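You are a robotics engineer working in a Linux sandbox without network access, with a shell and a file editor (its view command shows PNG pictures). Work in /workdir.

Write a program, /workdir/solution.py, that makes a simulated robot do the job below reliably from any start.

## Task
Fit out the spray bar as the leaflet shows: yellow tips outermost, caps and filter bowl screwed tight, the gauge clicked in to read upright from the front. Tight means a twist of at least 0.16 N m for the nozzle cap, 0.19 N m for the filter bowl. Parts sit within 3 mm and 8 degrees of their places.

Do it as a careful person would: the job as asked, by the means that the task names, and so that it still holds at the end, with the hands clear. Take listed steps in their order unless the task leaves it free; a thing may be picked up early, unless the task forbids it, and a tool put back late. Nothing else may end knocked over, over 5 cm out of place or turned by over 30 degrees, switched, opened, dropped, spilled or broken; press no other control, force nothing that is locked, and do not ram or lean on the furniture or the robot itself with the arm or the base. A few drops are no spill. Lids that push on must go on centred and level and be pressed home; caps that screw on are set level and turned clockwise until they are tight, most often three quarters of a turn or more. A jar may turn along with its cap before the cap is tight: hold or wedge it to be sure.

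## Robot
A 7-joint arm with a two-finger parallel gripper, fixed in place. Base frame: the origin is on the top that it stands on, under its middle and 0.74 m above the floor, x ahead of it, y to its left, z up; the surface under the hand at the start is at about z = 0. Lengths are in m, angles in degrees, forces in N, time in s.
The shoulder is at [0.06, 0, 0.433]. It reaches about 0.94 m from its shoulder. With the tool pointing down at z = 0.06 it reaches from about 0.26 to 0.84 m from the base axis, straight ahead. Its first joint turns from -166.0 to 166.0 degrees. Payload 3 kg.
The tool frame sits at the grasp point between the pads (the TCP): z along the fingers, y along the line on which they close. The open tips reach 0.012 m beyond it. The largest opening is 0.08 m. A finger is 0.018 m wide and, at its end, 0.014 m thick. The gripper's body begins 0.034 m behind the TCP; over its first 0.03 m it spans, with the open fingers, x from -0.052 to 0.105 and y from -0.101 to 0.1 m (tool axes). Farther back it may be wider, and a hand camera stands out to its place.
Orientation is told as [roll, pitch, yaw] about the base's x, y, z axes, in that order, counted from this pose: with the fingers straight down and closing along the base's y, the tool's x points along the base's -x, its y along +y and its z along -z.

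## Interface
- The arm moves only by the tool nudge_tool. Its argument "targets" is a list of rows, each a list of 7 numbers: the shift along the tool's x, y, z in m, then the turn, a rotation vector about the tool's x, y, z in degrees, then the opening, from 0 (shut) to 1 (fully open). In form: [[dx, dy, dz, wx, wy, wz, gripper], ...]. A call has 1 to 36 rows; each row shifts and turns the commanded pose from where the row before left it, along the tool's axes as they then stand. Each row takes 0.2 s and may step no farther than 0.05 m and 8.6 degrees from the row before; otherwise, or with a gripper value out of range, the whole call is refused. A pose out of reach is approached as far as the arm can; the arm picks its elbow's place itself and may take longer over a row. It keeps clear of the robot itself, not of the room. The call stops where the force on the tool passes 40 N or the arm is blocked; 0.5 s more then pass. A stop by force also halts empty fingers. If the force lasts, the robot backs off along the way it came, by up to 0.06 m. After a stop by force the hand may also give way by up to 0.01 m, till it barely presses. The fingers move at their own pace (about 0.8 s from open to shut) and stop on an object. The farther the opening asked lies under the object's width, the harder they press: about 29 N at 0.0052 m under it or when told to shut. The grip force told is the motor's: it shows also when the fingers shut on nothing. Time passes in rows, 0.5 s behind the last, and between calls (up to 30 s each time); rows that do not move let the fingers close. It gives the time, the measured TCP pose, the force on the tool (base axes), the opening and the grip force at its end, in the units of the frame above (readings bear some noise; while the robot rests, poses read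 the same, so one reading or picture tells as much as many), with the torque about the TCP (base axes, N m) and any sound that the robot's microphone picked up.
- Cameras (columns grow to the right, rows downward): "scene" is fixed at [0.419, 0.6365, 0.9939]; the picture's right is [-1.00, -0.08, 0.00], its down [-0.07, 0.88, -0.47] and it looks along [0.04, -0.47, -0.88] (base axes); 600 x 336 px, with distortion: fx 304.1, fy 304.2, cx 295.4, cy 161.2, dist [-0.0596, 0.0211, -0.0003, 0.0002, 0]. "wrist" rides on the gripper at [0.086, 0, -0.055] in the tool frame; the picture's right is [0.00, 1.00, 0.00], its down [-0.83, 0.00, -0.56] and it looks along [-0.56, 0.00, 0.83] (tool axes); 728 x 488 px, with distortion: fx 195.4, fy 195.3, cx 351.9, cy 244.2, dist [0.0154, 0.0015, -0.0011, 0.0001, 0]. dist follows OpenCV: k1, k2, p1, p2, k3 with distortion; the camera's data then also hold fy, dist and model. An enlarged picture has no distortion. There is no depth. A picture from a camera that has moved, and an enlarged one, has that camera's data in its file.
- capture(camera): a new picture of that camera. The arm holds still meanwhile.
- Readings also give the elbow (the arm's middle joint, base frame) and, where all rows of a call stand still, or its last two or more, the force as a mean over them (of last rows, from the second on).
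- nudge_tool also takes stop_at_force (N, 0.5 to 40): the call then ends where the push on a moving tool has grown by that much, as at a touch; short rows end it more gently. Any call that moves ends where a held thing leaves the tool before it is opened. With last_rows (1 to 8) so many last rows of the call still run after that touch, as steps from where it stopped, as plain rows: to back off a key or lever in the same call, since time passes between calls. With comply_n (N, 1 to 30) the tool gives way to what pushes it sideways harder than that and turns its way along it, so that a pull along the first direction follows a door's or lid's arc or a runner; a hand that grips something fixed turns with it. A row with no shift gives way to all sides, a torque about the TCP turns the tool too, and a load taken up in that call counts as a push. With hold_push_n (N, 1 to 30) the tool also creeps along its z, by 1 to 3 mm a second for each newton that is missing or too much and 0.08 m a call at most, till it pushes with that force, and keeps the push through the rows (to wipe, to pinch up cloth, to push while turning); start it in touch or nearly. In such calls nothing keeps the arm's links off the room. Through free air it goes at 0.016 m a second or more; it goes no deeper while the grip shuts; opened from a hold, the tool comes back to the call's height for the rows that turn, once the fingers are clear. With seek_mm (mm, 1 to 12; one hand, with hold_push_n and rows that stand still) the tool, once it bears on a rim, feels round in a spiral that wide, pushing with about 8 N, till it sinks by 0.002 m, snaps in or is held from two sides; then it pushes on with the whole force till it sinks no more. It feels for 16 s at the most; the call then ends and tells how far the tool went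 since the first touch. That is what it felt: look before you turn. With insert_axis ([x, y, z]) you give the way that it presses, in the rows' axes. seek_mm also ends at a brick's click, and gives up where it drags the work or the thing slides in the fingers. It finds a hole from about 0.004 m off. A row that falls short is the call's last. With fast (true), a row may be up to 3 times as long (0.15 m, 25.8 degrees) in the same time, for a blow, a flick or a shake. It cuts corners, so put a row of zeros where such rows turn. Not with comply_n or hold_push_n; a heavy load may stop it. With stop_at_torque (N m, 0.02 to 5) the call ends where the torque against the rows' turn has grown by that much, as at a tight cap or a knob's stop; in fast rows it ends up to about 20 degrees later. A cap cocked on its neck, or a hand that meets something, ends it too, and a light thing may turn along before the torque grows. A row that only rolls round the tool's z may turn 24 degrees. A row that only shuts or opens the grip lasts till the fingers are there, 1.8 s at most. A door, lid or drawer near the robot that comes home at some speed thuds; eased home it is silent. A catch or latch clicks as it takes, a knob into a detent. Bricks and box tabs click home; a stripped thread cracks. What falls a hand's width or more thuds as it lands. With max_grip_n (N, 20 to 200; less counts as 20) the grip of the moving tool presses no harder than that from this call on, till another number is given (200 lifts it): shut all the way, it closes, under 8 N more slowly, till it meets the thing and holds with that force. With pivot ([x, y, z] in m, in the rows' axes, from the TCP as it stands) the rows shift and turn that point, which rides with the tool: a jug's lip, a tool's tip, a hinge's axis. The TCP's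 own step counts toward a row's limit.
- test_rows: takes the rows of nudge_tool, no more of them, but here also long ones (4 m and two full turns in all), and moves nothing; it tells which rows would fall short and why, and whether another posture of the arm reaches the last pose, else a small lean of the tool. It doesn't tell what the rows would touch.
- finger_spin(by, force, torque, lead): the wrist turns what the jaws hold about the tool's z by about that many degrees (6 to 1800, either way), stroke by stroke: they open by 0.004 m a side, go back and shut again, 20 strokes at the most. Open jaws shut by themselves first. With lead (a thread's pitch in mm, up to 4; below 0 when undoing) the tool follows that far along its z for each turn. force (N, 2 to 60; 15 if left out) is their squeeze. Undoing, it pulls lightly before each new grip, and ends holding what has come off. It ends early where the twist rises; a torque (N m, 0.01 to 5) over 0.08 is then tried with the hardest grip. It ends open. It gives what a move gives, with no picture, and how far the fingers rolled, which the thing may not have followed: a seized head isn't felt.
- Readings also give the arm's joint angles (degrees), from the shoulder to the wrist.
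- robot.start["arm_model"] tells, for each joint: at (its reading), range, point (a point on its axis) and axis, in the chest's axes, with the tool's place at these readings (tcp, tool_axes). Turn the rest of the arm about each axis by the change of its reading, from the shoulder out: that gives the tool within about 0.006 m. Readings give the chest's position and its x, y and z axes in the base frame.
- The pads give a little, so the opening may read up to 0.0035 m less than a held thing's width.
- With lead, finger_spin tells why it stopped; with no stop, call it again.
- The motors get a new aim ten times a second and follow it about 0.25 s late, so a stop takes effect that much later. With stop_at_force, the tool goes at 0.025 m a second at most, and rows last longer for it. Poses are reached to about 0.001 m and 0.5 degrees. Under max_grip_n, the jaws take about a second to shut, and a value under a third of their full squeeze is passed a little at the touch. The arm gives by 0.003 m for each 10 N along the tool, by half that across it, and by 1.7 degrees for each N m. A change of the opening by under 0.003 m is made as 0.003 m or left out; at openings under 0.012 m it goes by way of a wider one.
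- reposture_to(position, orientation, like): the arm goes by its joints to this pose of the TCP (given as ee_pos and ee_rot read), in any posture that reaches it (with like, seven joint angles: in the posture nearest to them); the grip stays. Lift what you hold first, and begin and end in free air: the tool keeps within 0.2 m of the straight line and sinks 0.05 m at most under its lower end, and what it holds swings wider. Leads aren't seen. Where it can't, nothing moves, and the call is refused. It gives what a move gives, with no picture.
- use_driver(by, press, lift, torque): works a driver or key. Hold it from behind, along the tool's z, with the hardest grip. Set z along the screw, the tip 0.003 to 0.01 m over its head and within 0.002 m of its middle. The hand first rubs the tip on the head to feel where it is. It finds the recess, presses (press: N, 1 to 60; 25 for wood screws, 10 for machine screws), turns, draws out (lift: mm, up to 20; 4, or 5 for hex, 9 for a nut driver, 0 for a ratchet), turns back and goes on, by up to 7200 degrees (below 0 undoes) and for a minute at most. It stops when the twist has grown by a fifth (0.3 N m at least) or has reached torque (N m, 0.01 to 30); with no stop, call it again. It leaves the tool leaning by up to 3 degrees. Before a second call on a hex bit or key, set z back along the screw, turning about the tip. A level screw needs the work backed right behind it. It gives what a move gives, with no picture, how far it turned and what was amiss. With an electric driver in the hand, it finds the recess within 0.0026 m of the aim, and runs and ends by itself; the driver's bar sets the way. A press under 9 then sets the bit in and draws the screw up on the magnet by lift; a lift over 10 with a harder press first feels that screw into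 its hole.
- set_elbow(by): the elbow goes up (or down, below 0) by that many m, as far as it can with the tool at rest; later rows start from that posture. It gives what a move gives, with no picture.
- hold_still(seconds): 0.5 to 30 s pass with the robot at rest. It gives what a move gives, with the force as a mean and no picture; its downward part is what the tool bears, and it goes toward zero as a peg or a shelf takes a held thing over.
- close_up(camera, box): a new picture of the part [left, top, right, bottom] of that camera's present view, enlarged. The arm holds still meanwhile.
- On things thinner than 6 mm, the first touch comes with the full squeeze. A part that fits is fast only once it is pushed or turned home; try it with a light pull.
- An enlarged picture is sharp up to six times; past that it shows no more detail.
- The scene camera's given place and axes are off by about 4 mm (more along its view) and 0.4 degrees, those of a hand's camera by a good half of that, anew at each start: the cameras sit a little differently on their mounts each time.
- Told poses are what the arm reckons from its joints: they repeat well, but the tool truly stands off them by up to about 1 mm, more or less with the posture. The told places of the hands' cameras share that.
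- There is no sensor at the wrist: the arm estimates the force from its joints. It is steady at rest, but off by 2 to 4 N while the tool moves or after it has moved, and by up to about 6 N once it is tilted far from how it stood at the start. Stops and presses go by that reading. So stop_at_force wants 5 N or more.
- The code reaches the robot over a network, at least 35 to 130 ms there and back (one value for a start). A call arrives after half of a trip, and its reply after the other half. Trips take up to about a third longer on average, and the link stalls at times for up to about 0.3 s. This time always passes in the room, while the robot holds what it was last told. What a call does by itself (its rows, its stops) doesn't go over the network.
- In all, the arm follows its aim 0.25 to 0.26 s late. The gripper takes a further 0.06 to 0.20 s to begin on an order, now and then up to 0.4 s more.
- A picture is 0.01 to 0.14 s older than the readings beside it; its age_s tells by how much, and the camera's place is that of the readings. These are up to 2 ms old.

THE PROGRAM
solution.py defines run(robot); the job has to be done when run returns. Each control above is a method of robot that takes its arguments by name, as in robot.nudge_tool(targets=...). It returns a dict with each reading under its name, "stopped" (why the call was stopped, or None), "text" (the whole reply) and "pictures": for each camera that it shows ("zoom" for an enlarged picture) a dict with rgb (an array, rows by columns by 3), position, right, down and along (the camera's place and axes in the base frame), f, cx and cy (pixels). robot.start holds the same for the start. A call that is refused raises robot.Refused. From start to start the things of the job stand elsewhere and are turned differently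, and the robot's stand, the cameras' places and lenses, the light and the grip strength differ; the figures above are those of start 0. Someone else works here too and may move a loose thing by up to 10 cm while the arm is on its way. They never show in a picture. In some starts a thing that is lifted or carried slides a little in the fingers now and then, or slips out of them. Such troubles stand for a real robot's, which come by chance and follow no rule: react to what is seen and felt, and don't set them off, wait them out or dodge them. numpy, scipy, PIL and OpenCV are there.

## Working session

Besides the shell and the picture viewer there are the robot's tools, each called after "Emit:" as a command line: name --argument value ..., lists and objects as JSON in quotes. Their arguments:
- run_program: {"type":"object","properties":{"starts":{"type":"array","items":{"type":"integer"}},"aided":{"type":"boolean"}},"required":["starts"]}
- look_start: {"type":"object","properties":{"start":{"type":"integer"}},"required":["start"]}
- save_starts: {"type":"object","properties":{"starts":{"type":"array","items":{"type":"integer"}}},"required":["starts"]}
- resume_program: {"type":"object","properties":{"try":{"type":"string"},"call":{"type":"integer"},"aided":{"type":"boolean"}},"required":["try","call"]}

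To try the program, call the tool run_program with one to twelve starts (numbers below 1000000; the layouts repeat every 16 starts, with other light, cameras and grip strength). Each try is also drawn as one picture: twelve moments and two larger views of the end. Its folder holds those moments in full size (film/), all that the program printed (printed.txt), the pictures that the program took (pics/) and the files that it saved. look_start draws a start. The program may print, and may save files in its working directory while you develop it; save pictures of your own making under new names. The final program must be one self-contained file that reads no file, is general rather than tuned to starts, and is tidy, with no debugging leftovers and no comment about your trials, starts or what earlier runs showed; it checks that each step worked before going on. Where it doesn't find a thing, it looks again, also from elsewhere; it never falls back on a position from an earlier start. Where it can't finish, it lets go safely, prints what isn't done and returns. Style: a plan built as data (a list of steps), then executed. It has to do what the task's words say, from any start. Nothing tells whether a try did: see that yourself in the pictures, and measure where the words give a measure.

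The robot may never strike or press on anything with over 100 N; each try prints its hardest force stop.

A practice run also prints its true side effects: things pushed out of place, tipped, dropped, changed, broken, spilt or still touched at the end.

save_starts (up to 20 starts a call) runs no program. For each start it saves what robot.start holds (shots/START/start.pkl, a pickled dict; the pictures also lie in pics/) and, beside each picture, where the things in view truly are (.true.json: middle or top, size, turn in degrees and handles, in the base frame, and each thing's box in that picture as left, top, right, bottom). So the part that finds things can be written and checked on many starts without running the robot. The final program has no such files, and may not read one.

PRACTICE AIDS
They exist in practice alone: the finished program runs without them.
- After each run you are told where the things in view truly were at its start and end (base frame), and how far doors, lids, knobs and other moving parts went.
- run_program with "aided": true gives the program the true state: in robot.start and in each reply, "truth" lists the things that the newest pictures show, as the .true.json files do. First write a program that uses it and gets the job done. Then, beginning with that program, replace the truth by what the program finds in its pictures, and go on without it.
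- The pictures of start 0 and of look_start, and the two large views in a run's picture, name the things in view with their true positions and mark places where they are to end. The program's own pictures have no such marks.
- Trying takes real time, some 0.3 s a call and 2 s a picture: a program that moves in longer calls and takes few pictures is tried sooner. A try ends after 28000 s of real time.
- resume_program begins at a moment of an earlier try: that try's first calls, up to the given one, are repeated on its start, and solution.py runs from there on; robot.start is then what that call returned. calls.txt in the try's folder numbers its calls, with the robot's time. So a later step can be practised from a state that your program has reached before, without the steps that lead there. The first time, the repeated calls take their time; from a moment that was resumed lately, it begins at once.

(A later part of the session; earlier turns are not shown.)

```bash
cd /workdir && cat src/c_bench.py
```

```text
# ---------------------------------------------------------------- the parts and the bar

@dataclass(eq=False)
class Kind:
    """A kind of part. Heights are in m from its foot; entry and seat are heights of its foot above the bench."""
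    name: str
    count: int
    shape: Shape            # as seen loose or in the hand
    colour: str             # the mask that shows it
    mark: float             # the height of what that mask shows
    width: float            # where it is gripped
    grip: float             # the height for the middle of the pads
    lowest: float           # the pads stay above this height
    entry: float            # where it begins to overlap what it goes onto
    seat: float             # where it belongs
    guide: tuple            # the shape of what it goes onto, and the height of that
    fitted: Shape = None    # as seen on the bar, if that differs
    tilts: tuple = (0,)     # how far its axis rises when it lies on its side
    squeeze: float = 0.     # the opening that holds it
    torque: float = 0.      # the twist to screw it on with
    push: float = 7.        # the force to seat it with
    slack: float = 0.       # how far it may tilt when it is let go on the bench
    play: float = 0.0006    # how far it may seem to shift in the fingers without having slid

    def __post_init__(self):
        self.fitted = self.fitted or self.shape
        self.waist = self.shape.z[np.abs(2 * self.shape.r - self.width) < 0.0006][[0, -1]]


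STRAINER_HEAD = [(10.5, 24, 1), (10.5, 32, 1), (5.2, 32, 1), (5.2, 41, 1), (3.9, 43, 1), (0, 43, 1)]
TIP_OUTLINE = [(0, 0, 0), (10.5, 0, 1), (10.5, 3.1, 1), (9.7, 4, 1), (7.8, 4, 1), (7.8, 17.6, 1), (4.9, 22, 1), (2.5, 22, 1),
               (0, 22, 0)]
SEAL_OUTLINE = [(0, 0, 0), (9.9, 0, 1), (10.5, 0.6, 1), (10.5, 3.4, 1), (9.9, 4, 1)]
ELEMENT_HEAD = [(13, 42, 0), (13, 54.5, 1), (11.6, 56, 1), (0, 56, 1)]
PORT_BORE, NECK_BORE, COUPLER_BORE = (disc(7.05), 0.0735), (disc(13.6), 0.0590), (disc(5.3), 0.0650)
BARE_STRAINER = Shape('red', [(0, 24, 0), *STRAINER_HEAD])
SEALED_STRAINER = Shape('red', [(0, 24, 0), *STRAINER_HEAD[:2], (10.5, 35.4, 0), (9.9, 36, 0), (5.2, 36, 0), *STRAINER_HEAD[3:]])
COVERED_STRAINER = Shape('red', [(0, 24, 0), *STRAINER_HEAD[:2], (10.5, 40, 0), (0, 40, 0)])
STANDING_ELEMENT = Shape('green', [(0, 20, 0), (13, 20, 0), *ELEMENT_HEAD], 0.08)

STRAINER = Kind('strainer', 4, Shape('red', [(0, 0, 0), (5.5, 0, 1), (6.5, 1.5, 1), (6.5, 6.2, 1), (6.5, 20, 0), (6.5, 24, 1),
                                             *STRAINER_HEAD]),
                'red', mark=0.031, width=0.021, grip=0.0335, lowest=0.025, entry=0.074, seat=0.050, guide=PORT_BORE,
                fitted=BARE_STRAINER, tilts=(10,))
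SEAL = Kind('seal', 4, Shape('dark', [*SEAL_OUTLINE, (0, 4, 1)], 0.25),
            'black', mark=0.003, width=0.021, grip=0.005, lowest=-0.002, entry=0.093, seat=0.082, guide=(BARE_STRAINER, 0.050),
            fitted=Shape('dark', [*SEAL_OUTLINE, (5.2, 4, 1), (5.2, 9, 0), (3.9, 11, 0), (0, 11, 0)]), tilts=(), squeeze=0.0195)
YELLOW_TIP, BLUE_TIP = (
    Kind(f'{colour} tip', 2, Shape(colour, TIP_OUTLINE, flanks=False), colour, mark=0.010, width=0.0156, grip=0.014,
         lowest=0.0054, entry=0.093, seat=0.086, guide=(SEALED_STRAINER, 0.050), tilts=(-10,), slack=22)
    for colour in ('yellow', 'blue'))
CAP = Kind('cap', 4, Shape('dark', [(0, 0, 0), (16.4, 0, 1), (17.05, 2, 1), (17.05, 24.3, 1), (16.6, 25, 1), (16.6, 27, 1),
                                    (15.8, 28, 1), (0, 28, 1)]),
           'black', mark=0.020, width=0.034, grip=0.017, lowest=0.005, entry=0.108, seat=0.0655, guide=(COVERED_STRAINER, 0.050),
           torque=0.28, slack=22, play=0.001)
ELEMENT = Kind('filter element', 1, Shape('green', [(0, 0, 0), (11.6, 0, 1), (13, 1.5, 1), (13, 14, 1), *ELEMENT_HEAD], 0.08),
               'green', mark=0.050, width=0.026, grip=0.046, lowest=0.036, entry=0.060, seat=0.044, guide=NECK_BORE,
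               fitted=STANDING_ELEMENT)
BOWL = Kind('filter bowl', 1, Shape('pale', [(0, 0, 0), (23.4, 0, 1), (23.4, 17.2, 1), (21.3, 17.2, 1), (21.2, 55.6, 1),
                                             (17.2, 60, 1), (13.9, 61, 1), (0, 61, 1)], 0.06),
            'pale', mark=0.025, width=0.0425, grip=0.040, lowest=0.025, entry=0.100, seat=0.0515, guide=(STANDING_ELEMENT, 0.044),
            tilts=(-3,), torque=0.32, slack=10, play=0.0016)
GAUGE = Kind('gauge', 1, Dial('dark', [(0, 0, 0), (5, 0, 0), (5, 26, 0), (25, 26, 0), (25, 48, 0), (0, 48, 0)]),
             'pale', mark=0.048, width=0.050, grip=0.039, lowest=0.028, entry=0.066, seat=0.048, guide=COUPLER_BORE,
             tilts=(), push=26.)
KINDS = (STRAINER, SEAL, YELLOW_TIP, BLUE_TIP, CAP, ELEMENT, GAUGE, BOWL)

# The bar's frame: from the filter neck along the bar, and away from its label. Sockets: place, radius, top, bore.
SOCKETS = {'neck': (0., 0.018, 0.060, NECK_BORE), 'coupler': (0.337, 0.011, 0.066, COUPLER_BORE),
           **{f'port {k + 1}': (0.0745 + 0.065 * k, 0.015, 0.074, PORT_BORE) for k in range(4)}}
PEG_HEIGHT, GAUGE_STAND_HEIGHT = 0.015, 0.007


def patch(xs, ys, height=0.):
    return lattice(xs, ys, [height])


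def rim(length, width):
    """Points round a rectangle on the bench."""
    return np.vstack([patch(np.linspace(-0.45, 0.45, 12) * length, [-width / 2, width / 2]),
                      patch([-length / 2, length / 2], np.linspace(-0.4, 0.4, 5) * width)])


# What the fixed things look like from above: points of one height each, their mask, and how much they count.
BAR_LOOK = [(patch(np.linspace(-0.015, 0.32, 14), [-0.01, 0.01], 0.045), 'grey', 1.),
            (rim(0.416, 0.072) + (0.164, 0, 0), 'other', 1.),
            (rim(0.448, 0.104) + (0.164, 0, 0), 'bench', 1.),
            (patch([0.33, 0.337, 0.344], [-0.007, 0, 0.007], 0.06), 'yellow', 0.5)]
TRAY_LOOK = [(rim(0.19, 0.093), 'pale', 1.), (rim(0.218, 0.121), 'bench', 1.)]
LEAFLET_LOOK = [(patch(np.linspace(-0.205, 0.205, 24), [0.005, 0.03]), 'other', 1.),
                (patch(np.linspace(-0.2, 0.2, 24), [-0.005, -0.02]), 'bench', 1.),
                (patch([-0.23, -0.215, 0.215, 0.23], [0.005, 0.015]), 'bench', 0.3)]


class Overview:
    """The masks of several views, laid out on level planes."""
    CELL, CORNER, CELLS = 0.004, np.array([-0.6, -1.1]), np.array([450, 550])

    def __init__(self, views, tint):
        self.views, self.masks, self.planes = views, [sort_pixels(view, tint) for view in views], {}
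        self.places = lattice(*map(np.arange, self.CELLS)) * self.CELL + self.CORNER

    def plane(self, colour, height):
        """Bench is what any view shows as bench; another colour has to show in all views."""
        if (colour, height) not in self.planes:
            points = np.c_[self.places, np.full(len(self.places), height)]
            seen, shown = np.zeros((2, len(points)))
            for view, masks in zip(self.views, self.masks):
                pixels = view.project(points)
                free = ~view.cover([box.grown(0.002) for box in view.blockers + ROBOT_BODY[:2]])
                visible = ndimage.map_coordinates(free, pixels.T[::-1], order=0) & (view.camera.inner(points)[:, 2] > 0.05)
                seen += visible
                shown += visible * sample(np.float32(masks[colour]), pixels)
            plane = np.minimum(shown, 1) if colour == 'bench' else shown / np.maximum(seen, 1)
            self.planes[colour, height] = np.float32(plane).reshape(self.CELLS)
        return self.planes[colour, height]

    def scores(self, look, places, heading):
        total = 0.
        for points, colour, weight in look:
            cells = (places[:, None] + (points @ turn(UP * heading).T)[:, :2] - self.CORNER) / self.CELL
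            total += weight * cv2.remap(self.plane(colour, points[0, 2]), np.float32(cells[..., ::-1]), None,
                                        cv2.INTER_LINEAR).mean(1)
        return total / sum(weight for _, _, weight in look)

    def match(self, look, places, headings):
        """The frame on the bench where a look fits best, and how well."""
        for _ in range(2):
            scores = np.array([self.scores(look, places, heading) for heading in headings])
            row, column = np.unravel_index(scores.argmax(), scores.shape)
            place, heading = places[column], headings[row]
            places, headings = place + lattice(*[np.arange(-12, 13, 2) * MM] * 2), heading + np.arange(-3, 3.1, 0.5)
        return Frame.on_bench(*place, heading), scores.max()

    def where(self, colour, height, stride=2):
        """The places that show a colour."""
        shown = self.plane(colour, height)[::stride, ::stride] > 0.6
        return self.places.reshape(*self.CELLS, 2)[::stride, ::stride][shown]

    def bench_top(self):
        """The bench's top as a flat box."""
        green = cv2.morphologyEx(np.uint8(self.plane('bench', 0.) > 0.6), cv2.MORPH_OPEN, np.ones((5, 5)))
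        labels, _ = ndimage.label(cv2.dilate(green, np.ones((7, 7))))
        largest = (labels == np.bincount(labels[labels > 0]).argmax()) & (green > 0)
        middle, size, heading = cv2.minAreaRect(np.float32(self.places[largest.ravel()]))
        return Box(Frame.on_bench(*middle, heading), np.r_[size, 0] / -2 - UP * 0.1, np.r_[size, 0] / 2)


# ---------------------------------------------------------------- what stands where

@dataclass(eq=False)
class Thing:
    kind: Kind
    pose: Pose
    socket: str = None

    @property
    def solid(self):
        return Cylinder(self.pose, self.kind.shape.radius, self.kind.shape.height)

    @property
    def shape(self):
        return self.kind.fitted if self.socket else self.kind.shape

    def settle(self):
        """Raises a pose that was measured as sunk into the bench."""
        self.pose = Pose(self.pose.foot - UP * min(self.kind.shape.lowest_point(self.pose), 0), self.pose.axis)


class Bench:
    """The fixed things, the loose parts and the parts on the bar."""

    def __init__(self, views):
        self.tint = bench_tint(views)
        overview = Overview(views, self.tint)
        self.top = overview.bench_top()
        places = overview.where('grey', 0.045)
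        places = places[self.holds(places)]
        if not len(places):
            raise Trouble('the spray bar was not found')
        self.bar, bar_score = overview.match(BAR_LOOK, places, np.arange(0, 360, 3))
        heading = bearing(self.bar.axes[:, 0])
        around = self.bar.outer(patch(np.arange(-0.45, 0.65, 0.008), np.arange(-0.3, 0.3, 0.008)))[:, :2]
        tray, tray_score = overview.match(TRAY_LOOK, around, heading + np.arange(-90, 90, 6))
        behind = self.bar.outer(patch(np.arange(-0.3, 0.6, 0.008), np.arange(0.06, 0.33, 0.008)))[:, :2]
        leaflet, leaflet_score = overview.match(LEAFLET_LOOK, behind, heading + np.arange(-30, 31, 3))
        if min(bar_score, tray_score, leaflet_score) < 0.7:
            raise Trouble('the spray bar, the tray or the leaflet was not found')
        self.tray = Box(tray, (-0.102, -0.053, 0), (0.102, 0.053, 0.005))
        self.leaflet = [Box(leaflet @ Frame(np.zeros(3), turn([-30, 0, 0])), (-0.215, -0.003, 0), (0.215, 0.008, 0.31)),
                        Box(leaflet, (-0.215, 0, 0), (0.215, 0.196, 0.003))]
        self.loose, self.fitted, self.stands = [], [], []

    def holds(self, places, margin=0.):
        """Which places lie on the bench's top."""
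        return (np.abs(self.top.frame.inner(np.c_[places, 0 * places[:, 0]]))[:, :2] < self.top.high[:2] - margin).all(1)

    def socket(self, name, height=0.):
        return Pose(self.bar.outer([SOCKETS[name][0], 0, height]), UP)

    def bar_solids(self):
        return [Box(self.bar, (-0.051, -0.043, 0), (0.379, 0.043, 0.005)),
                Box(self.bar, (-0.05, -0.022, 0), (0.357, 0.021, 0.046))] + \
               [Cylinder(self.socket(name), radius, top) for name, (_, radius, top, _) in SOCKETS.items()]

    def walls(self):
        """Walls are taken to stand at every edge of the bench but the robot's."""
        robot = self.top.frame.inner(np.zeros(3))
        sides = sorted(np.vstack([np.eye(3)[:2], -np.eye(3)[:2]]), key=lambda side: np.abs(side) @ self.top.high - side @ robot)
        return [Box(self.top.frame.shifted(self.top.frame.axes @ side * (np.abs(side) @ self.top.high + 2)), [-2] * 3, [2] * 3)
                for side in sides[1:]]

    def obstacles(self, but=None):
        """Everything that stands on or round the bench, but what shares the axis of a given pose."""
        solids = [*self.bar_solids(), *self.stands, *(thing.solid for thing in self.loose + self.fitted)]
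        if but is not None:
            solids = [solid for solid in solids
                      if isinstance(solid, Box) or np.linalg.norm((solid.pose.foot - but.foot)[:2]) > 0.005]
        if but is None or not self.in_tray(but.foot):
            solids.append(Box(self.tray.frame, (-0.08, -0.04, 0), (0.08, 0.04, 0.018)))
        return [*solids, *self.leaflet, self.tray, *self.walls(), *ROBOT_BODY]

    def in_tray(self, point):
        return self.tray.distance(point * (1, 1, 0)) < 0.003

    def screens(self, eye, point, radius, but=None):
        """What may stand in the way of a look at a ball round a point."""
        return [solid for solid in self.obstacles(but or Pose(point, UP)) if solid.hides(eye, point[None], radius)]

    def align_bar(self, sightings):
        """Lays the bar's frame through the sockets that were seen, given as (name, place)."""
        along = np.array([SOCKETS[name][0] for name, _ in sightings])
        if len(along) < 3 or np.ptp(along) < 0.12:
            raise Trouble('the sockets of the spray bar were not found')
        places = np.array([place[:2] for _, place in sightings])
        heading = bearing((along - along.mean()) @ places)
        self.bar = Frame.on_bench(*np.median(places - along[:, None] * level(heading)[:2], 0), heading)

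    def resting_poses(self, kind, point):
        """The ways a part may rest with its mark over a point: first upright, then upside down and on its side."""
        floor = 0.
        if kind is SEAL and self.in_tray(point):
            floor = PEG_HEIGHT
        elif kind is GAUGE:
            floor = GAUGE_STAND_HEIGHT
        axes = [UP] + [-UP] * bool(kind.tilts)
        axes += [level(heading) * np.cos(np.radians(tilt)) + UP * np.sin(np.radians(tilt))
                 for tilt in kind.tilts for heading in range(0, 360, 15)]
        poses = [Pose(point - axis * kind.mark, axis) for axis in axes]
        return [Pose(pose.foot + UP * (floor - kind.shape.lowest_point(pose)), pose.axis) for pose in poses]

    def identify(self, kind, view, pixel, span):
        """The best pose of a part whose mark lies at a pixel, and its quality."""
        shape, found = kind.shape, []
        for pose in self.resting_poses(kind, view.point_at(pixel, kind.mark + PEG_HEIGHT * (kind is SEAL))):
            mark = pose.at(kind.mark)
            pose, score = shape.search(Pose(pose.foot + view.point_at(pixel, mark[2]) - mark, pose.axis), view, span)
            found.append((score, pose))
            if len(found) == 1:
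                best = shape.fit(pose, view, (0.004, 0.004, 0.002))
                if best[1] > 0.85:
                    return best
        for _, pose in sorted(found[1:], key=lambda entry: -entry[0])[:3]:
            pose, quality = shape.fit(pose, view, (0.004, 0.004, 0.001), (3, 3, 10) if pose.is_lying else (0, 0, 0))
            if quality > best[1] + 0.08:
                best = pose, quality - 0.08
        return best

    def missing(self, kind):
        return kind.count - sum(thing.kind is kind for thing in self.loose + self.fitted)

    def notice(self, view, zoom, but=None):
        """Brings the list of loose parts up to date with a whole picture; zoom gives enlarged views of it."""
        masks = sort_pixels(view, self.tint)
        screens = view.cover([box.grown(0.003) for box in (*view.blockers, *ROBOT_BODY[:2], *self.leaflet)])
        bar = self.bar_solids()
        for kind in KINDS:
            neutral = kind.colour in ('black', 'pale')
            hidden = screens | view.cover(bar[:1] * neutral + [bar[1].grown(0.002)] + bar[2:], -0.005 if neutral else kind.mark)
            hidden |= view.cover([self.tray.grown(0.008)] * (kind.colour == 'pale'))
            mask = ndimage.binary_fill_holes(masks[kind.colour]) & ~hidden
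            doubtful = [thing for thing in self.loose
                        if thing.kind is kind and thing is not but and self.looks_amiss(thing, view, hidden)]
            self.loose = [thing for thing in self.loose if thing not in doubtful]
            self.find_new(kind, view, zoom, mask)
            for thing in doubtful:
                spot = view.cover([thing.solid])
                if self.missing(kind) and self.is_vacant(thing.pose.at(kind.mark)) and (spot & mask).sum() > 0.1 * spot.sum():
                    self.loose.append(thing)

    def looks_amiss(self, thing, view, hidden):
        """Whether a part's place is in plain view, but the part doesn't show there."""
        shape, spot = thing.shape, view.cover([thing.solid])
        others = view.cover([other.solid for other in self.loose + self.fitted if other is not thing])
        if not view.shows(thing.solid.skin(1)).all() or (spot & (hidden | others)).sum() > 0.2 * spot.sum() \
                or np.linalg.norm(thing.pose.foot - view.camera.origin) > 0.4:
            return False
        return shape.likeness(shape.search(thing.pose, view, 0.006)[0], view) < 0.55

    def is_vacant(self, point):
        return all(np.linalg.norm(point - thing.pose.at(thing.kind.mark)) > 0.014 for thing in self.loose)

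    def find_new(self, kind, view, zoom, mask):
        """Looks closely at the blobs of a mask that no known part accounts for."""
        size = min(kind.shape.radius, 0.015)
        for _ in range(12):
            if not self.missing(kind):
                return
            known = [Cylinder(Pose(thing.pose.at(-0.004), thing.pose.axis), thing.kind.shape.radius + 0.004, thing.kind.shape.height + 0.008)
                     for thing in self.loose + self.fitted if thing.kind.colour == kind.colour or kind.colour in ('black', 'pale')]
            mask = mask & ~view.cover(known + self.stands)
            depth = ndimage.gaussian_filter(ndimage.distance_transform_edt(mask), 1)
            peaks = np.argwhere((depth == ndimage.maximum_filter(depth, 7)) & (depth > 0.9))[:, ::-1]
            points = np.array([view.point_at(peak, kind.mark) for peak in peaks]).reshape(-1, 3)
            sizes = (depth[peaks[:, 1], peaks[:, 0]] + 0.7) / np.array([view.pixels_per_metre(point) for point in points])
            likely = np.flatnonzero(self.holds(points[:, :2], 0.008) & (sizes > 0.45 * size) & (sizes < 2.2 * kind.shape.radius))
            if not len(likely):
                return
            index = likely[sizes[likely].argmax()]
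            close = zoom(points[index], 0.06 + 1.5 * kind.shape.height)
            close.blockers += self.screens(close.camera.origin, points[index], kind.shape.height)
            pose, quality = self.identify(kind, close, close.project(points[index]), 0.014)
            if quality > 0.55 and self.is_vacant(pose.at(kind.mark)):
                self.loose.append(Thing(kind, pose))
                if kind is GAUGE and not self.stands:
                    self.stands.append(Cylinder(Pose(pose.foot * (1, 1, 0), UP), 0.034, 0.005))
                    self.stands.append(Cylinder(Pose(pose.foot * (1, 1, 0), UP), 0.011, 0.028))
            spot = view.cover([Cylinder(Pose(points[index] - UP * size, UP), 1.3 * size, 2 * size)])
            mask = mask & ~spot
```

```bash
cd /workdir && cat src/d_arm.py; cat dev_common.py dev_wrap.py; cat x_tip.py; cat off.py t22.py t24.py; cat tr.sh sh.sh
```

```text
# ---------------------------------------------------------------- the arm

class Kinematics:
    """The arm's model, for many postures at once."""

    def __init__(self, start):
        model = start['arm_model']
        chest = Frame(np.array(start['chest position']), np.array(start['chest axes']).T)
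        self.rest = np.array(model['at'])
        self.low, self.high = np.array(model['range']).T
        self.points, self.hinges = chest.outer(model['point']), unit(np.array(model['axis']) @ chest.axes.T)
        self.tool = chest @ Frame(np.array(model['tcp']), Rotation.from_matrix(np.array(model['tool_axes']).T).as_matrix())
        self.shoulder = self.points[1]

    def forward(self, postures):
        """TCP, tool axes, and a point and the axis of each joint."""
        rotation, shift = np.tile(np.eye(3), (len(postures), 1, 1)), np.zeros((len(postures), 3))
        points, hinges = [], []
        for point, hinge, angle in zip(self.points, self.hinges, (postures - self.rest).T):
            points.append(rotation @ point + shift)
            hinges.append(rotation @ hinge)
            rotation = rotation @ turn(angle[:, None] * hinge)
            shift = points[-1] - rotation @ point
        return rotation @ self.tool.origin + shift, rotation @ self.tool.axes, np.stack(points, 1), np.stack(hinges, 1)

    def frames(self, postures):
        return list(map(Frame, *self.forward(postures)[:2]))

    def inverse(self, origins, axes, postures, margin=3.):
        """Postures near the given ones that reach the poses, and which of them do."""
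        for _ in range(30):
            tcp, now, points, hinges = self.forward(postures)
            twist = Rotation.from_matrix(axes @ now.transpose(0, 2, 1)).as_rotvec()
            error = np.hstack([origins - tcp, 0.3 * twist])
            slopes = np.concatenate([np.cross(hinges, tcp[:, None] - points), 0.3 * hinges], 2)
            for _ in range(2):
                normal = slopes.transpose(0, 2, 1) @ slopes + 2e-4 * np.eye(6)
                step = np.degrees(slopes @ np.linalg.solve(normal, error[..., None]))[..., 0]
                stuck = ((postures <= self.low + margin) & (step < 0)) | ((postures >= self.high - margin) & (step > 0))
                slopes = slopes * ~stuck[..., None]
            step *= np.minimum(1, 20 / (np.abs(step).max(1, keepdims=True) + 1e-9))
            postures = np.clip(postures + step, self.low + margin, self.high - margin)
        return postures, np.linalg.norm(error, axis=1) < 3e-4

    def seeds(self, origins, axes):
        """First guesses for each pose: the plain posture, and the wrist swung to either side."""
        azimuth = bearing(origins - self.shoulder)
        heading = bearing(axes[:, :, 1]) - 90
        guesses = []
        for swing in ((0, 0, 0, 0), (-28, 9, -95, 77), (28, -9, 95, -77), (25, -39, -55, 45), (-25, 39, 55, -45)):
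            roll = (azimuth - heading + swing[3] + 225) % 360 - 225
            guesses.append(np.stack([azimuth + swing[0], 30 + 0 * roll, swing[1] + 0 * roll, 135 + 0 * roll,
                                     swing[2] + 0 * roll, 15 + 0 * roll, roll], 1))
        return np.clip(np.stack(guesses, 1), self.low, self.high)

    def link_clearance(self, postures, obstacles):
        """How far the links from the elbow to the flange stay from the obstacles."""
        tcp, axes, points, _ = self.forward(postures)
        elbow, wrist, pointing = points[:, 3], points[:, 4], axes[:, :, 2]
        balls = [(elbow + (wrist - elbow) * share, radius)
                 for share, radius in ((0, 0.09), (0.25, 0.08), (0.5, 0.08), (0.75, 0.085), (1, 0.075))]
        balls += [(tcp - pointing * back, radius) for back, radius in ((0.13, 0.047), (0.17, 0.05), (0.21, 0.055), (0.25, 0.05))]
        centres = np.stack([centre for centre, _ in balls], 1)
        return (clearance(centres, obstacles) - [radius for _, radius in balls]).min(1)


class Arm:
    """Moves the tool and takes pictures. The rows of a move add up on the commanded pose, which aim follows."""

    def __init__(self, robot):
        self.robot, self.model = robot, Kinematics(robot.start)
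        self.heard, self.lost_hold = '', False
        self.read(robot.start)
        self.aim, self.opening = self.tool, min(self.gap, 0.08)
        self.lens = robot.start['pictures']['wrist']
        self.told_mount = self.mount = self.tool.inverse() @ self.told_camera(self.lens)

    def read(self, reply):
        self.reply = reply
        axes = Rotation.from_euler('xyz', reply['ee_rot'], degrees=True).as_matrix() @ TOOL_DOWN
        self.tool = Frame(np.array(reply['ee_pos']), axes)
        self.posture, self.gap = np.array(reply['joint angles']), reply['finger_gap']
        self.heard += str(reply.get('heard') or '')
        self.lost_hold |= 'left the tool' in str(reply['stopped'])
        return reply['stopped']

    def call(self, control, **arguments):
        """Runs a control that leaves the tool wherever it ends."""
        stopped = self.read(getattr(self.robot, control)(**arguments))
        self.aim = self.tool
        return stopped

    def move(self, goal, step=0.03, opening=None, rest=0, **options):
        """Moves the tool along a straight line. Gives the reason if it was stopped."""
        if opening is not None:
            self.opening = opening
        shift = goal.origin - self.aim.origin
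        twist = Rotation.from_matrix(self.aim.axes.T @ goal.axes).as_rotvec(degrees=True)
        count = int(max(1, np.ceil(np.linalg.norm(shift) / step), np.ceil(np.linalg.norm(twist) / 6)))
        grip = float(np.clip(self.opening / 0.08, 0, 1))
        rows = [[*(shift / count @ self.aim.axes @ turn(twist * k / count)).tolist(), *(twist / count).tolist(), grip]
                for k in range(count)] + [[0.] * 6 + [grip]] * rest
        for first in range(0, len(rows), 36):
            stopped = self.read(self.robot.nudge_tool(targets=rows[first:first + 36], **options))
            if stopped:
                self.aim = self.tool
                return stopped
        strayed = np.linalg.norm(self.tool.origin - goal.origin) > 1.3 * MM
        self.aim = self.tool if strayed else goal
        return None

    def reach(self, goal, step=0.03):
        """A move through free air that has to arrive."""
        for _ in range(3):
            stopped = self.move(goal, step)
            if stopped and 'left the tool' not in stopped:
                raise Trouble(f'the arm was stopped ({stopped})')
            if self.aim is goal:
                return
        if np.linalg.norm(self.tool.origin - goal.origin) > 3 * MM:
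            raise Trouble('the arm fell short')

    def set_opening(self, opening, **options):
        self.move(self.aim, opening=opening, **options)

    def swing(self, goal, posture, splits=4):
        """Goes to a pose by the joints; in halves, if the whole is refused."""
        angles = Rotation.from_matrix(goal.axes @ TOOL_DOWN).as_euler('xyz', degrees=True)
        try:
            stopped = self.call('reposture_to', position=goal.origin.tolist(), orientation=angles.tolist(),
                                like=posture.tolist())
        except self.robot.Refused as refusal:
            if not splits:
                raise Trouble(f'the arm refused a move ({refusal})') from None
            halfway = (self.posture + posture) / 2
            self.swing(self.model.frames(halfway[None])[0], halfway, splits - 1)
            return self.swing(goal, posture, splits - 1)
        if stopped or np.linalg.norm(self.tool.origin - goal.origin) > 5 * MM:
            raise Trouble(f'the arm did not arrive ({stopped})')
        self.aim = goal

    @staticmethod
    def told_camera(picture):
        axes = np.stack([picture['right'], picture['down'], picture['along']], 1)
        return Frame(np.array(picture['position']), Rotation.from_matrix(axes).as_matrix())

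    def picture(self, point=None, width=None):
        """The wrist camera's whole picture, or one enlarged to show that width around a point."""
        self.read(self.robot.hold_still(seconds=0.5))
        if point is None:
            return self.robot.capture(camera='wrist')['pictures']['wrist']
        whole = View(self.lens, self.tool @ self.mount)
        zoom = np.clip(whole.size[1] / (width * whole.pixels_per_metre(point)), 1.2, 6)
        half = whole.size / zoom / 2
        middle = np.clip(whole.project(point), half, whole.size - half)
        box = [int(edge) for edge in (*(middle - half), *(middle + half))]
        return self.robot.close_up(camera='wrist', box=box)['pictures']['zoom']

    def blockers(self, tool):
        return [Box(tool @ box.frame, box.low, box.high) for box in finger_boxes(self.gap) + HAND_BODY[:1]]

    def look(self, point=None, width=None):
        picture = self.picture(point, width)
        tool = self.told_camera(picture) @ self.told_mount.inverse()
        view = View(picture, tool @ self.mount, self.blockers(tool))
        view.tool = tool
        return view

    def calibrate(self, pictures, views):
        """Finds the camera's true place from pictures of the open fingers, and corrects the views taken so far."""
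        mount, quality = fit_mount(pictures, self.told_mount)
        if quality < 0.5:
            raise Trouble('the fingers were not seen clearly')
        self.mount = mount
        for view in views:
            view.camera = view.tool @ mount


import pickle as _pickle, time as _time
class Tap:
    """dev only: logs every call and keeps the pictures"""
    def __init__(s, robot):
        s._r = robot; s.start = robot.start; s.Refused = robot.Refused; s.n = 0; s.f = open('log.txt', 'w', buffering=1)
    def note(s, *a): print('  #', *a, file=s.f)
    def __getattr__(s, name):
        def call(**kw):
            short = {k: (f'{len(v)} rows sum {np.round(np.sum(v, 0)[:6] * [1e3, 1e3, 1e3, 1, 1, 1], 1).tolist()} g {v[-1][6] * 80:.1f}' if k == 'targets' else np.round(v, 3).tolist() if isinstance(v, (list, float)) else v) for k, v in kw.items()}
            try: r = getattr(s._r, name)(**kw)
            except s.Refused as e:
                print('REFUSED', name, short, e, file=s.f); raise
            s.n += 1
            if name in ('capture', 'close_up'): print(s.n, name, file=s.f); s.truth = r.get('truth') or []
            elif name == 'test_rows': print(s.n, name, r['text'], file=s.f)
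            elif name != 'hold_still' or kw['seconds'] > .5:
                extra = [l for l in r['text'].split('\n') if l.split(':')[0] not in r or l.startswith('stopped')]
                print(s.n, name, short, '->', r['time'], r['ee_pos'], r['ee_rot'], 'F', r['ft_force'], 'T', r['torque'], 'gap', r['finger_gap'], r['gripper_force'], r['stopped'] or '', extra or '',
                      {k: v for k, v in r.items() if k not in ('stopped', 'text', 'time', 'ee_pos', 'ee_rot', 'ft_force', 'torque', 'finger_gap', 'gripper_force', 'joint angles', 'elbow', 'chest position', 'chest axes', 'pictures', 'truth') and not k.startswith('joints allow')} or '',
                      r['joint angles'] if name == 'reposture_to' else '', file=s.f)
            return r
        return call


# ======== dev only
_R = lambda x, n=1: np.round(np.asarray(x, float), n).tolist()
def _fmt(x):
    if isinstance(x, Pose): return f"P{_R(x.foot * 1e3)}" + ('' if x.axis[2] > .99999 else f"ax{_R(x.axis, 3)}")
    if isinstance(x, Way): return f"Way({'ASKEW ' * x.askew}at {_R(x.goal.origin * 1e3)} h{x.heading % 360:.0f} l{np.degrees(np.arctan2(-x.goal.axes[2, 0], -x.goal.axes[2, 2])):.0f} hov{_R(x.hover * 1e3, 0)} c{x.cost:.2f} q{_R(x.posture, 0)})"
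    if isinstance(x, Frame): return f"F{_R(x.origin * 1e3)} h{(bearing(x.axes[:, 1]) - 90) % 360:.1f}"
    if isinstance(x, Thing): return x.kind.name + _fmt(x.pose)
    if isinstance(x, Kind): return x.name
    if isinstance(x, Shape): return 'S' + x.channel
    if isinstance(x, (tuple, list)): return '(' + ' '.join(map(_fmt, x)) + ')'
    if isinstance(x, np.ndarray): return str(_R(x, 3))
    if isinstance(x, (float, np.floating)): return f'{x:.3g}'
    if isinstance(x, View): return 'view'
    if callable(x): return 'fn'
    return str(x)
_T = {}
def _true(c):
    L = _T['tap'].truth
    L = L.get('things', []) if isinstance(L, dict) else L
    L = [t for t in L if 'centre' in t]
    if not L: return ''
    t = min(L, key=lambda t: np.linalg.norm(t['centre'] - c))
    return f" TRUE {t['name'].split()[-1]} d{_R((t['centre'] - c) * 1e3)} tilt {t.get('tilt')} yaw {t.get('yaw')}" if np.linalg.norm(t['centre'] - c) < .03 else ' TRUE none'
def _wrap(cls, name, enter=False, after=None):
    f = getattr(cls, name)
    def g(self, *a, **k):
        if enter: _T['tap'].note('>', name, _fmt(a))
        t = _time.process_time()
        try: r = f(self, *a, **k)
        except Trouble as e:
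            if not getattr(e, 'said', 0): _T['tap'].note('!! TROUBLE in', name, e); e.said = 1
            raise
        if after: _T['tap'].note(name, after(self, r, *a))
        elif not enter: _T['tap'].note(name, _fmt(a), '->', _fmt(r), f'{_time.process_time() - t:.1f}s' if _time.process_time() - t > 1 else '')
        return r
    setattr(cls, name, g)
_look = Arm.look
def _look2(self, point=None, width=None):
    import sys
    keep = self.picture; got = []
    self.picture = lambda *a: got.append(keep(*a)) or got[0]
    try: v = _look(self, point, width)
    finally: del self.picture
    pic = dict(got[0]); pic['jpg'] = cv2.imencode('.jpg', pic.pop('rgb'), [cv2.IMWRITE_JPEG_QUALITY, 97, cv2.IMWRITE_JPEG_SAMPLING_FACTOR, cv2.IMWRITE_JPEG_SAMPLING_FACTOR_444])[1]
    _pickle.dump(dict(name=sys._getframe(1).f_code.co_name, pic=pic, camera=v.camera.__dict__, tool=v.tool.__dict__, gap=self.gap, point=point, call=_T['tap'].n, truth=_T['tap'].truth), _T['views']); _T['views'].flush()
    return v
Arm.look = _look2
_fit = Shape.fit
def _fit2(self, pose, view, *a, **k):
    r = _fit(self, pose, view, *a, **k)
    _pickle.dump(dict(fit=_T['tap'].n, shape=(self.channel, np.c_[self.r * 1e3, self.z * 1e3, np.r_[0, self.coloured]], self.contrast, self.flanks), start=pose.__dict__, pose=r[0].__dict__, q=r[1]), _T['views'])
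    return r
Shape.fit = _fit2
for _n in ('fit', 'take', 'put', 'set_down', 'lower', 'look_at', 'screw', 'recover', 'press_home', 'retire', 'search'): _wrap(Fitter, _n, True)
for _n in ('choose', 'way_to_socket', 'seat', 'sight_sockets'): _wrap(Fitter, _n)
_wrap(Shape, 'locate', after=lambda sh, r, p, *a: _fmt(sh) + _fmt(p) + '->' + _fmt(r[:2]) + _true(r[0].at(sh.height / 2)))
def _likes(cls):
    f = cls.likeness
    def g(self, pose, view):
        r = _T['like'] = f(self, pose, view); _T['pose'] = pose; return r
    cls.likeness = g
_likes(Shape); _likes(Dial)
_wrap(Fitter, 'measure_load', after=lambda s, r: f"like {_T['like']:.2f} d{_R((_T['pose'].inner(s.arm.tool).foot - s.load.held.foot) * 1e3)} " + _fmt(s.load.held) + f' lean {upright_lean(s.load.held):.1f} tilt {angle_between(s.load.held.outer(s.arm.tool).axis, UP):.1f}' + _true(s.load.held.outer(s.arm.tool).at(s.load.kind.shape.height / 2)) + (f' needle {bearing(s.arm.tool.axes @ s.load.needle) - bearing(s.bench.bar.axes[:, 0]):.1f}' if s.load.needle is not None else ''))
_wrap(Bench, 'identify', after=lambda s, r, k, *a: k.name + _fmt(r))
_wrap(Bench, 'notice', after=lambda s, r, *a: ' '.join(str(sum(t.kind is k for t in s.loose)) for k in KINDS))
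_wrap(Bench, 'align_bar', after=lambda s, r, S: _fmt(s.bar) + str([(n, _R(s.bar.inner(p) * 1e3 - (SOCKETS[n][0] * 1e3, 0, SOCKETS[n][3][1] * 1e3))) for n, p in S]))
def _dump(s, r):
    b = s.bench
    _pickle.dump(dict(start={k: v for k, v in _T['tap'].start.items() if k != 'truth'}, tint=b.tint, bar=b.bar.__dict__, boxes=[(x.frame.__dict__, x.low, x.high) for x in (b.top, b.tray, *b.leaflet)],
                      loose=[(t.kind.name, t.pose.__dict__) for t in b.loose], stands=[(c.pose.__dict__, c.radius, c.height) for c in b.stands]), open('bench.pkl', 'wb'))
    return _fmt(b.loose) + ' mount ' + str(_R(s.arm.mount.origin * 1e3, 2))
_wrap(Fitter, 'survey', after=_dump)
_run = run
def run(robot):
    _T['tap'] = Tap(robot); _T['views'] = open('views.pkl', 'wb')
    try: _run(_T['tap'])
    finally: _T['views'].close()
_survey = Fitter.survey
def _s(self):
    _survey(self)
    b = self.bench
    b.loose = [t for t in b.loose if not (t.kind is YELLOW_TIP and np.hypot(*t.pose.foot[:2]) > .2)]
    b.missing = lambda kind: 0 if kind is YELLOW_TIP and any(t.kind is kind for t in b.loose) else Bench.missing(b, kind)
Fitter.survey = _s
PLAN[:] = PLAN[:3]
"""offline planner harness: fitter('runs/X') -> Fitter with the surveyed bench"""
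from lib import *
class Stub:
    Refused=Exception
    def __init__(s,start): s.start=start
def fitter(run):
    d=pickle.load(open(run+'/bench.pkl','rb'))
    f=Fitter(Stub(d['start'])); b=Bench.__new__(Bench)
    b.tint=d['tint']; b.bar=Frame(**d['bar']); b.top,b.tray,*b.leaflet=[Box(Frame(**fr),lo,hi) for fr,lo,hi in d['boxes']]
    L=b.leaflet[1].frame; b.leaflet=[Box(L @ Frame(np.zeros(3), turn([-30, 0, 0])), (-0.215, -0.003, 0), (0.215, 0.008, 0.31)),Box(L, (-0.215, 0, 0), (0.215, 0.196, 0.003))]
    K={k.name:k for k in KINDS}
    b.loose=[Thing(K[n],Pose(**p)) for n,p in d['loose']]; b.fitted=[]; b.stands=[Cylinder(Pose(**p),r,h) for p,r,h in d['stands']]
    f.bench=b; f.planner=Planner(f.arm,b); return f
R=lambda x,n=0: np.round(np.asarray(x,float),n).tolist()
def fw(x): return f"h{x.heading%360:.0f} l{np.degrees(np.arctan2(-x.goal.axes[2,0],-x.goal.axes[2,2])):.0f} hov{R(x.hover*1e3)} c{x.cost:.2f} q{R(x.posture)}"
def near(f,x,y): return min(f.bench.loose,key=lambda t:np.linalg.norm(t.pose.foot[:2]-(x,y)))
from off import *
def show(f,t):
    t0=time.time(); W=f.planner.grasps(t); print('grasps',len(W),round(time.time()-t0,1)); [print('  ',fw(w)) for w in W[:2]]
    if W and W[0].cost<3: return
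    t0=time.time(); W=sorted(f.planner.pinches(t),key=lambda w:w.cost); print('pinches',len(W),round(time.time()-t0,1))
    if W: binds(f,t,W[0])
    for w in W[:3]: print('  ',fw(w),'roll',R(np.degrees(np.arcsin(w.goal.axes[2,1]))),'spare',R(1e3*f.planner.clearances(*(np.array([v]) for v in (w.goal.origin,w.goal.axes,w.lift,w.hover)),opening_for(t.kind,True),f.bench.obstacles()),1),"bite",R(1e3*bite(t,w.goal.origin[None],w.goal.axes[None]),1),R(t.pose.inner(w.goal).at(t.kind.waist.mean())*1e3,1))
def binds(f,t,w):
    b=f.bench; pts=np.vstack(hand_points(opening_for(t.kind,True),.004))
    nm=lambda o: 'stand' if o is STAND else 'top' if o is b.top else 'leaflet' if o in b.leaflet else f'cyl{R(o.pose.foot*1e3)}' if isinstance(o,Cylinder) else f'box{R(o.high*1e3)}'
    L=[]
    for o in [b.top]+b.obstacles():
        D=np.array([o.distance(w.goal.shifted(w.hover*s).outer(pts)) for s in np.linspace(0,1,9)]); k,i=np.unravel_index(D.argmin(),D.shape); L.append((R(D.min()*1e3,1),nm(o),int(k),R(pts[i]*1e3)))
    print('    ',sorted(L)[:5])
if __name__=='__main__':
    f=fitter('runs/023_start1'); t=Thing(STRAINER,Pose(np.array([.747,-.488,0]),UP)); f.bench.loose.append(t); show(f,t)
    f=fitter('runs/023_start2'); t=near(f,.155,.063); t.pose.foot[:]=(.155,.063,0)
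    f.bench.loose=[x for x in f.bench.loose if x is t or x.kind not in (STRAINER,SEAL,BLUE_TIP,YELLOW_TIP)]; show(f,t); show(f,near(f,.3,.1))
from off import *
from t22 import show
for run in ('023','027','028'):
    f=fitter(f'runs/{run}_start2'); t=near(f,.155,.063); print(t.pose.foot, near(f,.19,.125).pose.foot); t.pose.foot[2]=0
    f.bench.loose=[x for x in f.bench.loose if x is t or x.kind not in (STRAINER,SEAL,BLUE_TIP,YELLOW_TIP)]
    f.bench.loose.remove(near(f,.337,.02)); f.bench.fitted=[Thing(k,f.bench.socket(s,k.seat),s) for k,s in PLAN[:12]]
    show(f,t)
#!/bin/sh
# tr.sh runs/X... : troubles per run
for r in "$@"; do echo "== $r $(tail -1 $r/printed.txt | cut -c1-110)"; awk '/^[0-9]+ /{n=$1} /> fit /{step=$0; sub(/.*fit /,"",step)} /!! TROUBLE/{t=$0; sub(/.*TROUBLE in /,"",t); print "  " n, step, substr(t,1,90)} /> set_down/{print "  " n, step, "set_down"} /> press_home/{print "  " n, "press_home"} /left the tool/{print "  " n, "DROP in", $2} /REFUSED/{print "  " n, substr($0,1,150)}' $r/log.txt | awk '{k=$0; sub(/^ *[0-9]+/,"",k); if(k==p){c++} else {if(c>0)print "     x" c+1; c=0; print}; p=k} END{if(c>0)print "     x" c+1}'; done
#!/bin/sh
# sh.sh run [from-pattern] : notes and nudges, short
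./lg.sh "$1" | grep -v identify | awk -v p="${2:-.}" '$0~p{f=1} f' | grep -v -E '^[0-9]+ R' | sed -e 's/stopped in row.*/STOP/' -e 's/ T \[[^]]*\]//' -e 's/{mean force[^]]*\]//' -e 's/0\.0 0\.0 0\.0\]/]/' | cut -c1-210
```

```bash
cd /workdir && cat lib.py ed.py | head -60; cat v/layouts.txt | cut -c1-260 | head -40
```

```text
import glob
for _f in sorted(glob.glob('/workdir/src/*.py')): exec(compile(open(_f).read(), _f, 'exec'))
from tools import save, montage
import pickle, json, time
A,B,C,D,E,F=[f'/workdir/src/{x}.py' for x in 'a_geometry b_vision c_bench d_arm e_plan f_work'.split()]
W='/workdir/dev_wrap.py'
def sub(path, old, new):
    s=open(path).read(); assert s.count(old)==1, (path, old, s.count(old))
    open(path,'w').write(s.replace(old,new))
def between(path, a, b, new):
    """replaces from a up to (not including) b"""
    s=open(path).read(); assert s.count(a)==1, (a, s.count(a)); i=s.index(a); j=s.index(b,i+1) if b else len(s)
    open(path,'w').write(s[:i]+new+s[j:])
start 0 16 seals [[0.687, 0.286], [0.655, 0.254], [0.623, 0.222], [0.591, 0.19]] [-135.0]
   base in bench [ 0.62  -0.284]
    blue spray tip     [0.196, -0.266, 0.011] r=0.33 bench [0.67  0.043] [0.021, 0.021, 0.022] 174.0 0 
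    blue spray tip     [0.175, -0.215, 0.011] r=0.28 bench [ 0.648 -0.008] [0.021, 0.021, 0.022] -165.0 0 
    filter element     [0.548, 0.387, 0.028] r=0.67 bench [-0.041 -0.17 ] [0.026, 0.026, 0.056] -129.0 0 
    nozzle cap         [0.24, -0.226, 0.014] r=0.33 bench [0.61  0.046] [0.034, 0.034, 0.028] -151.0 0 
    nozzle cap         [0.14, -0.313, 0.014] r=0.34 bench [0.742 0.037] [0.034, 0.034, 0.028] -141.0 0 
    nozzle cap         [0.372, -0.352, 0.014] r=0.51 bench [0.606 0.228] [0.034, 0.034, 0.028] -138.0 0 
    nozzle cap         [0.294, -0.308, 0.014] r=0.43 bench [0.63  0.142] [0.034, 0.034, 0.028] 63.0 0 
    nozzle strainer    [0.378, 0.166, 0.022] r=0.41 bench [ 0.235 -0.134] [0.021, 0.021, 0.043] 48.0 0 
    nozzle strainer    [0.605, 0.024, 0.022] r=0.61 bench [0.175 0.127] [0.021, 0.021, 0.043] 160.0 0 
    nozzle strainer    [0.388, 0.233, 0.022] r=0.45 bench [ 0.181 -0.174] [0.021, 0.021, 0.043] 172.0 0 
    nozzle strainer    [0.829, 0.14, 0.022] r=0.84 bench [-0.065  0.204] [0.021, 0.021, 0.043] 47.0 0 
    yellow spray tip   [0.056, -0.241, 0.011] r=0.25 bench [ 0.751 -0.074] [0.021, 0.021, 0.022] -132.0 0 
start 1 16 seals [[0.787, -0.284], [0.742, -0.284], [0.697, -0.284], [0.652, -0.284]] [180.0]
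   base in bench [ 0.72  -0.284]
    blue spray tip     [-0.067, -0.384, 0.011] r=0.39 bench [0.786 0.1  ] [0.021, 0.021, 0.022] -167.0 0 
    blue spray tip     [0.123, -0.223, 0.011] r=0.25 bench [ 0.596 -0.061] [0.021, 0.021, 0.022] -152.0 0 
    filter element     [0.602, -0.348, 0.028] r=0.70 bench [0.118 0.064] [0.026, 0.026, 0.056] -172.0 0 
    nozzle cap         [0.178, -0.47, 0.014] r=0.50 bench [0.542 0.186] [0.034, 0.034, 0.028] -168.0 0 
    nozzle cap         [-0.008, -0.317, 0.014] r=0.32 bench [0.728 0.033] [0.034, 0.034, 0.028] 74.0 0 
    nozzle cap         [0.105, -0.325, 0.014] r=0.34 bench [0.614 0.041] [0.034, 0.034, 0.028] -168.0 0 
    nozzle strainer    [0.747, -0.488, 0.022] r=0.89 bench [-0.027  0.204] [0.021, 0.021, 0.043] -161.0 0 
    nozzle strainer    [0.733, -0.197, 0.022] r=0.76 bench [-0.013 -0.087] [0.021, 0.021, 0.043] -104.0 0 
    nozzle strainer    [0.565, -0.183, 0.022] r=0.59 bench [ 0.155 -0.101] [0.021, 0.021, 0.043] -172.0 0 
    nozzle strainer    [0.321, -0.205, 0.022] r=0.38 bench [ 0.398 -0.079] [0.021, 0.021, 0.043] 72.0 0 
    yellow spray tip   [0.146, -0.166, 0.011] r=0.22 bench [ 0.574 -0.118] [0.021, 0.021, 0.022] -109.0 0 
    yellow spray tip   [0.093, -0.4, 0.011] r=0.41 bench [0.626 0.116] [0.021, 0.021, 0.022] 179.0 0 
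start 2 15 seals [] []
    blue spray tip     [0.144, -0.17, 0.011] r=0.22 bench [0. 0.] [0.021, 0.021, 0.022] -87.0 0 
    blue spray tip     [0.387, 0.111, 0.011] r=0.40 bench [0. 0.] [0.021, 0.021, 0.022] -71.0 0 
    filter bowl        [0.193, 0.517, 0.023] r=0.55 bench [0. 0.] [0.047, 0.047, 0.061] -121.0 93 
    filter element     [0.396, 0.303, 0.028] r=0.50 bench [0. 0.] [0.026, 0.026, 0.056] -81.0 0 
    nozzle cap         [0.461, -0.003, 0.014] r=0.46 bench [0. 0.] [0.034, 0.034, 0.028] -86.0 0 
    nozzle cap         [0.209, -0.103, 0.014] r=0.23 bench [0. 0.] [0.034, 0.034, 0.028] -92.0 0 
    nozzle cap         [0.337, 0.02, 0.014] r=0.34 bench [0. 0.] [0.034, 0.034, 0.028] -60.0 0 
    nozzle cap         [0.345, -0.087, 0.014] r=0.36 bench [0. 0.] [0.034, 0.034, 0.028] -72.0 0 
    nozzle strainer    [0.431, 0.41, 0.022] r=0.59 bench [0. 0.] [0.021, 0.021, 0.043] 102.0 0 
    nozzle strainer    [0.391, 0.467, 0.022] r=0.61 bench [0. 0.] [0.021, 0.021, 0.043] -6.0 0 
    nozzle strainer    [0.202, 0.737, 0.022] r=0.76 bench [0. 0.] [0.021, 0.021, 0.043] 171.0 0 
```

Emit:
look_start --start 2

```text
time: 0.0
ee_pos: [0.4835, -0.0408, 0.3477]
ee_rot: [0.0, 0.0, 0.0]
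ft_force: [0.0, 0.0, 0.0]
torque: [0.0, 0.0, 0.0]
finger_gap: 0.08
gripper_force: 0.1
joint angles: [-5.0, -14.2, -0.5, 147.8, -0.2, 46.4, -5.4]
elbow: [0.0619, -0.001, 0.76]
chest position: [-0.0002, -0.0, 0.4329]
chest axes: [[1.0, 0.0, 0.0], [0.0, 1.0, 0.0], [0.0, 0.0, 1.0]]
pictures: runs/029_start2/pics/000_scene.png, runs/029_start2/pics/000_wrist.png
```

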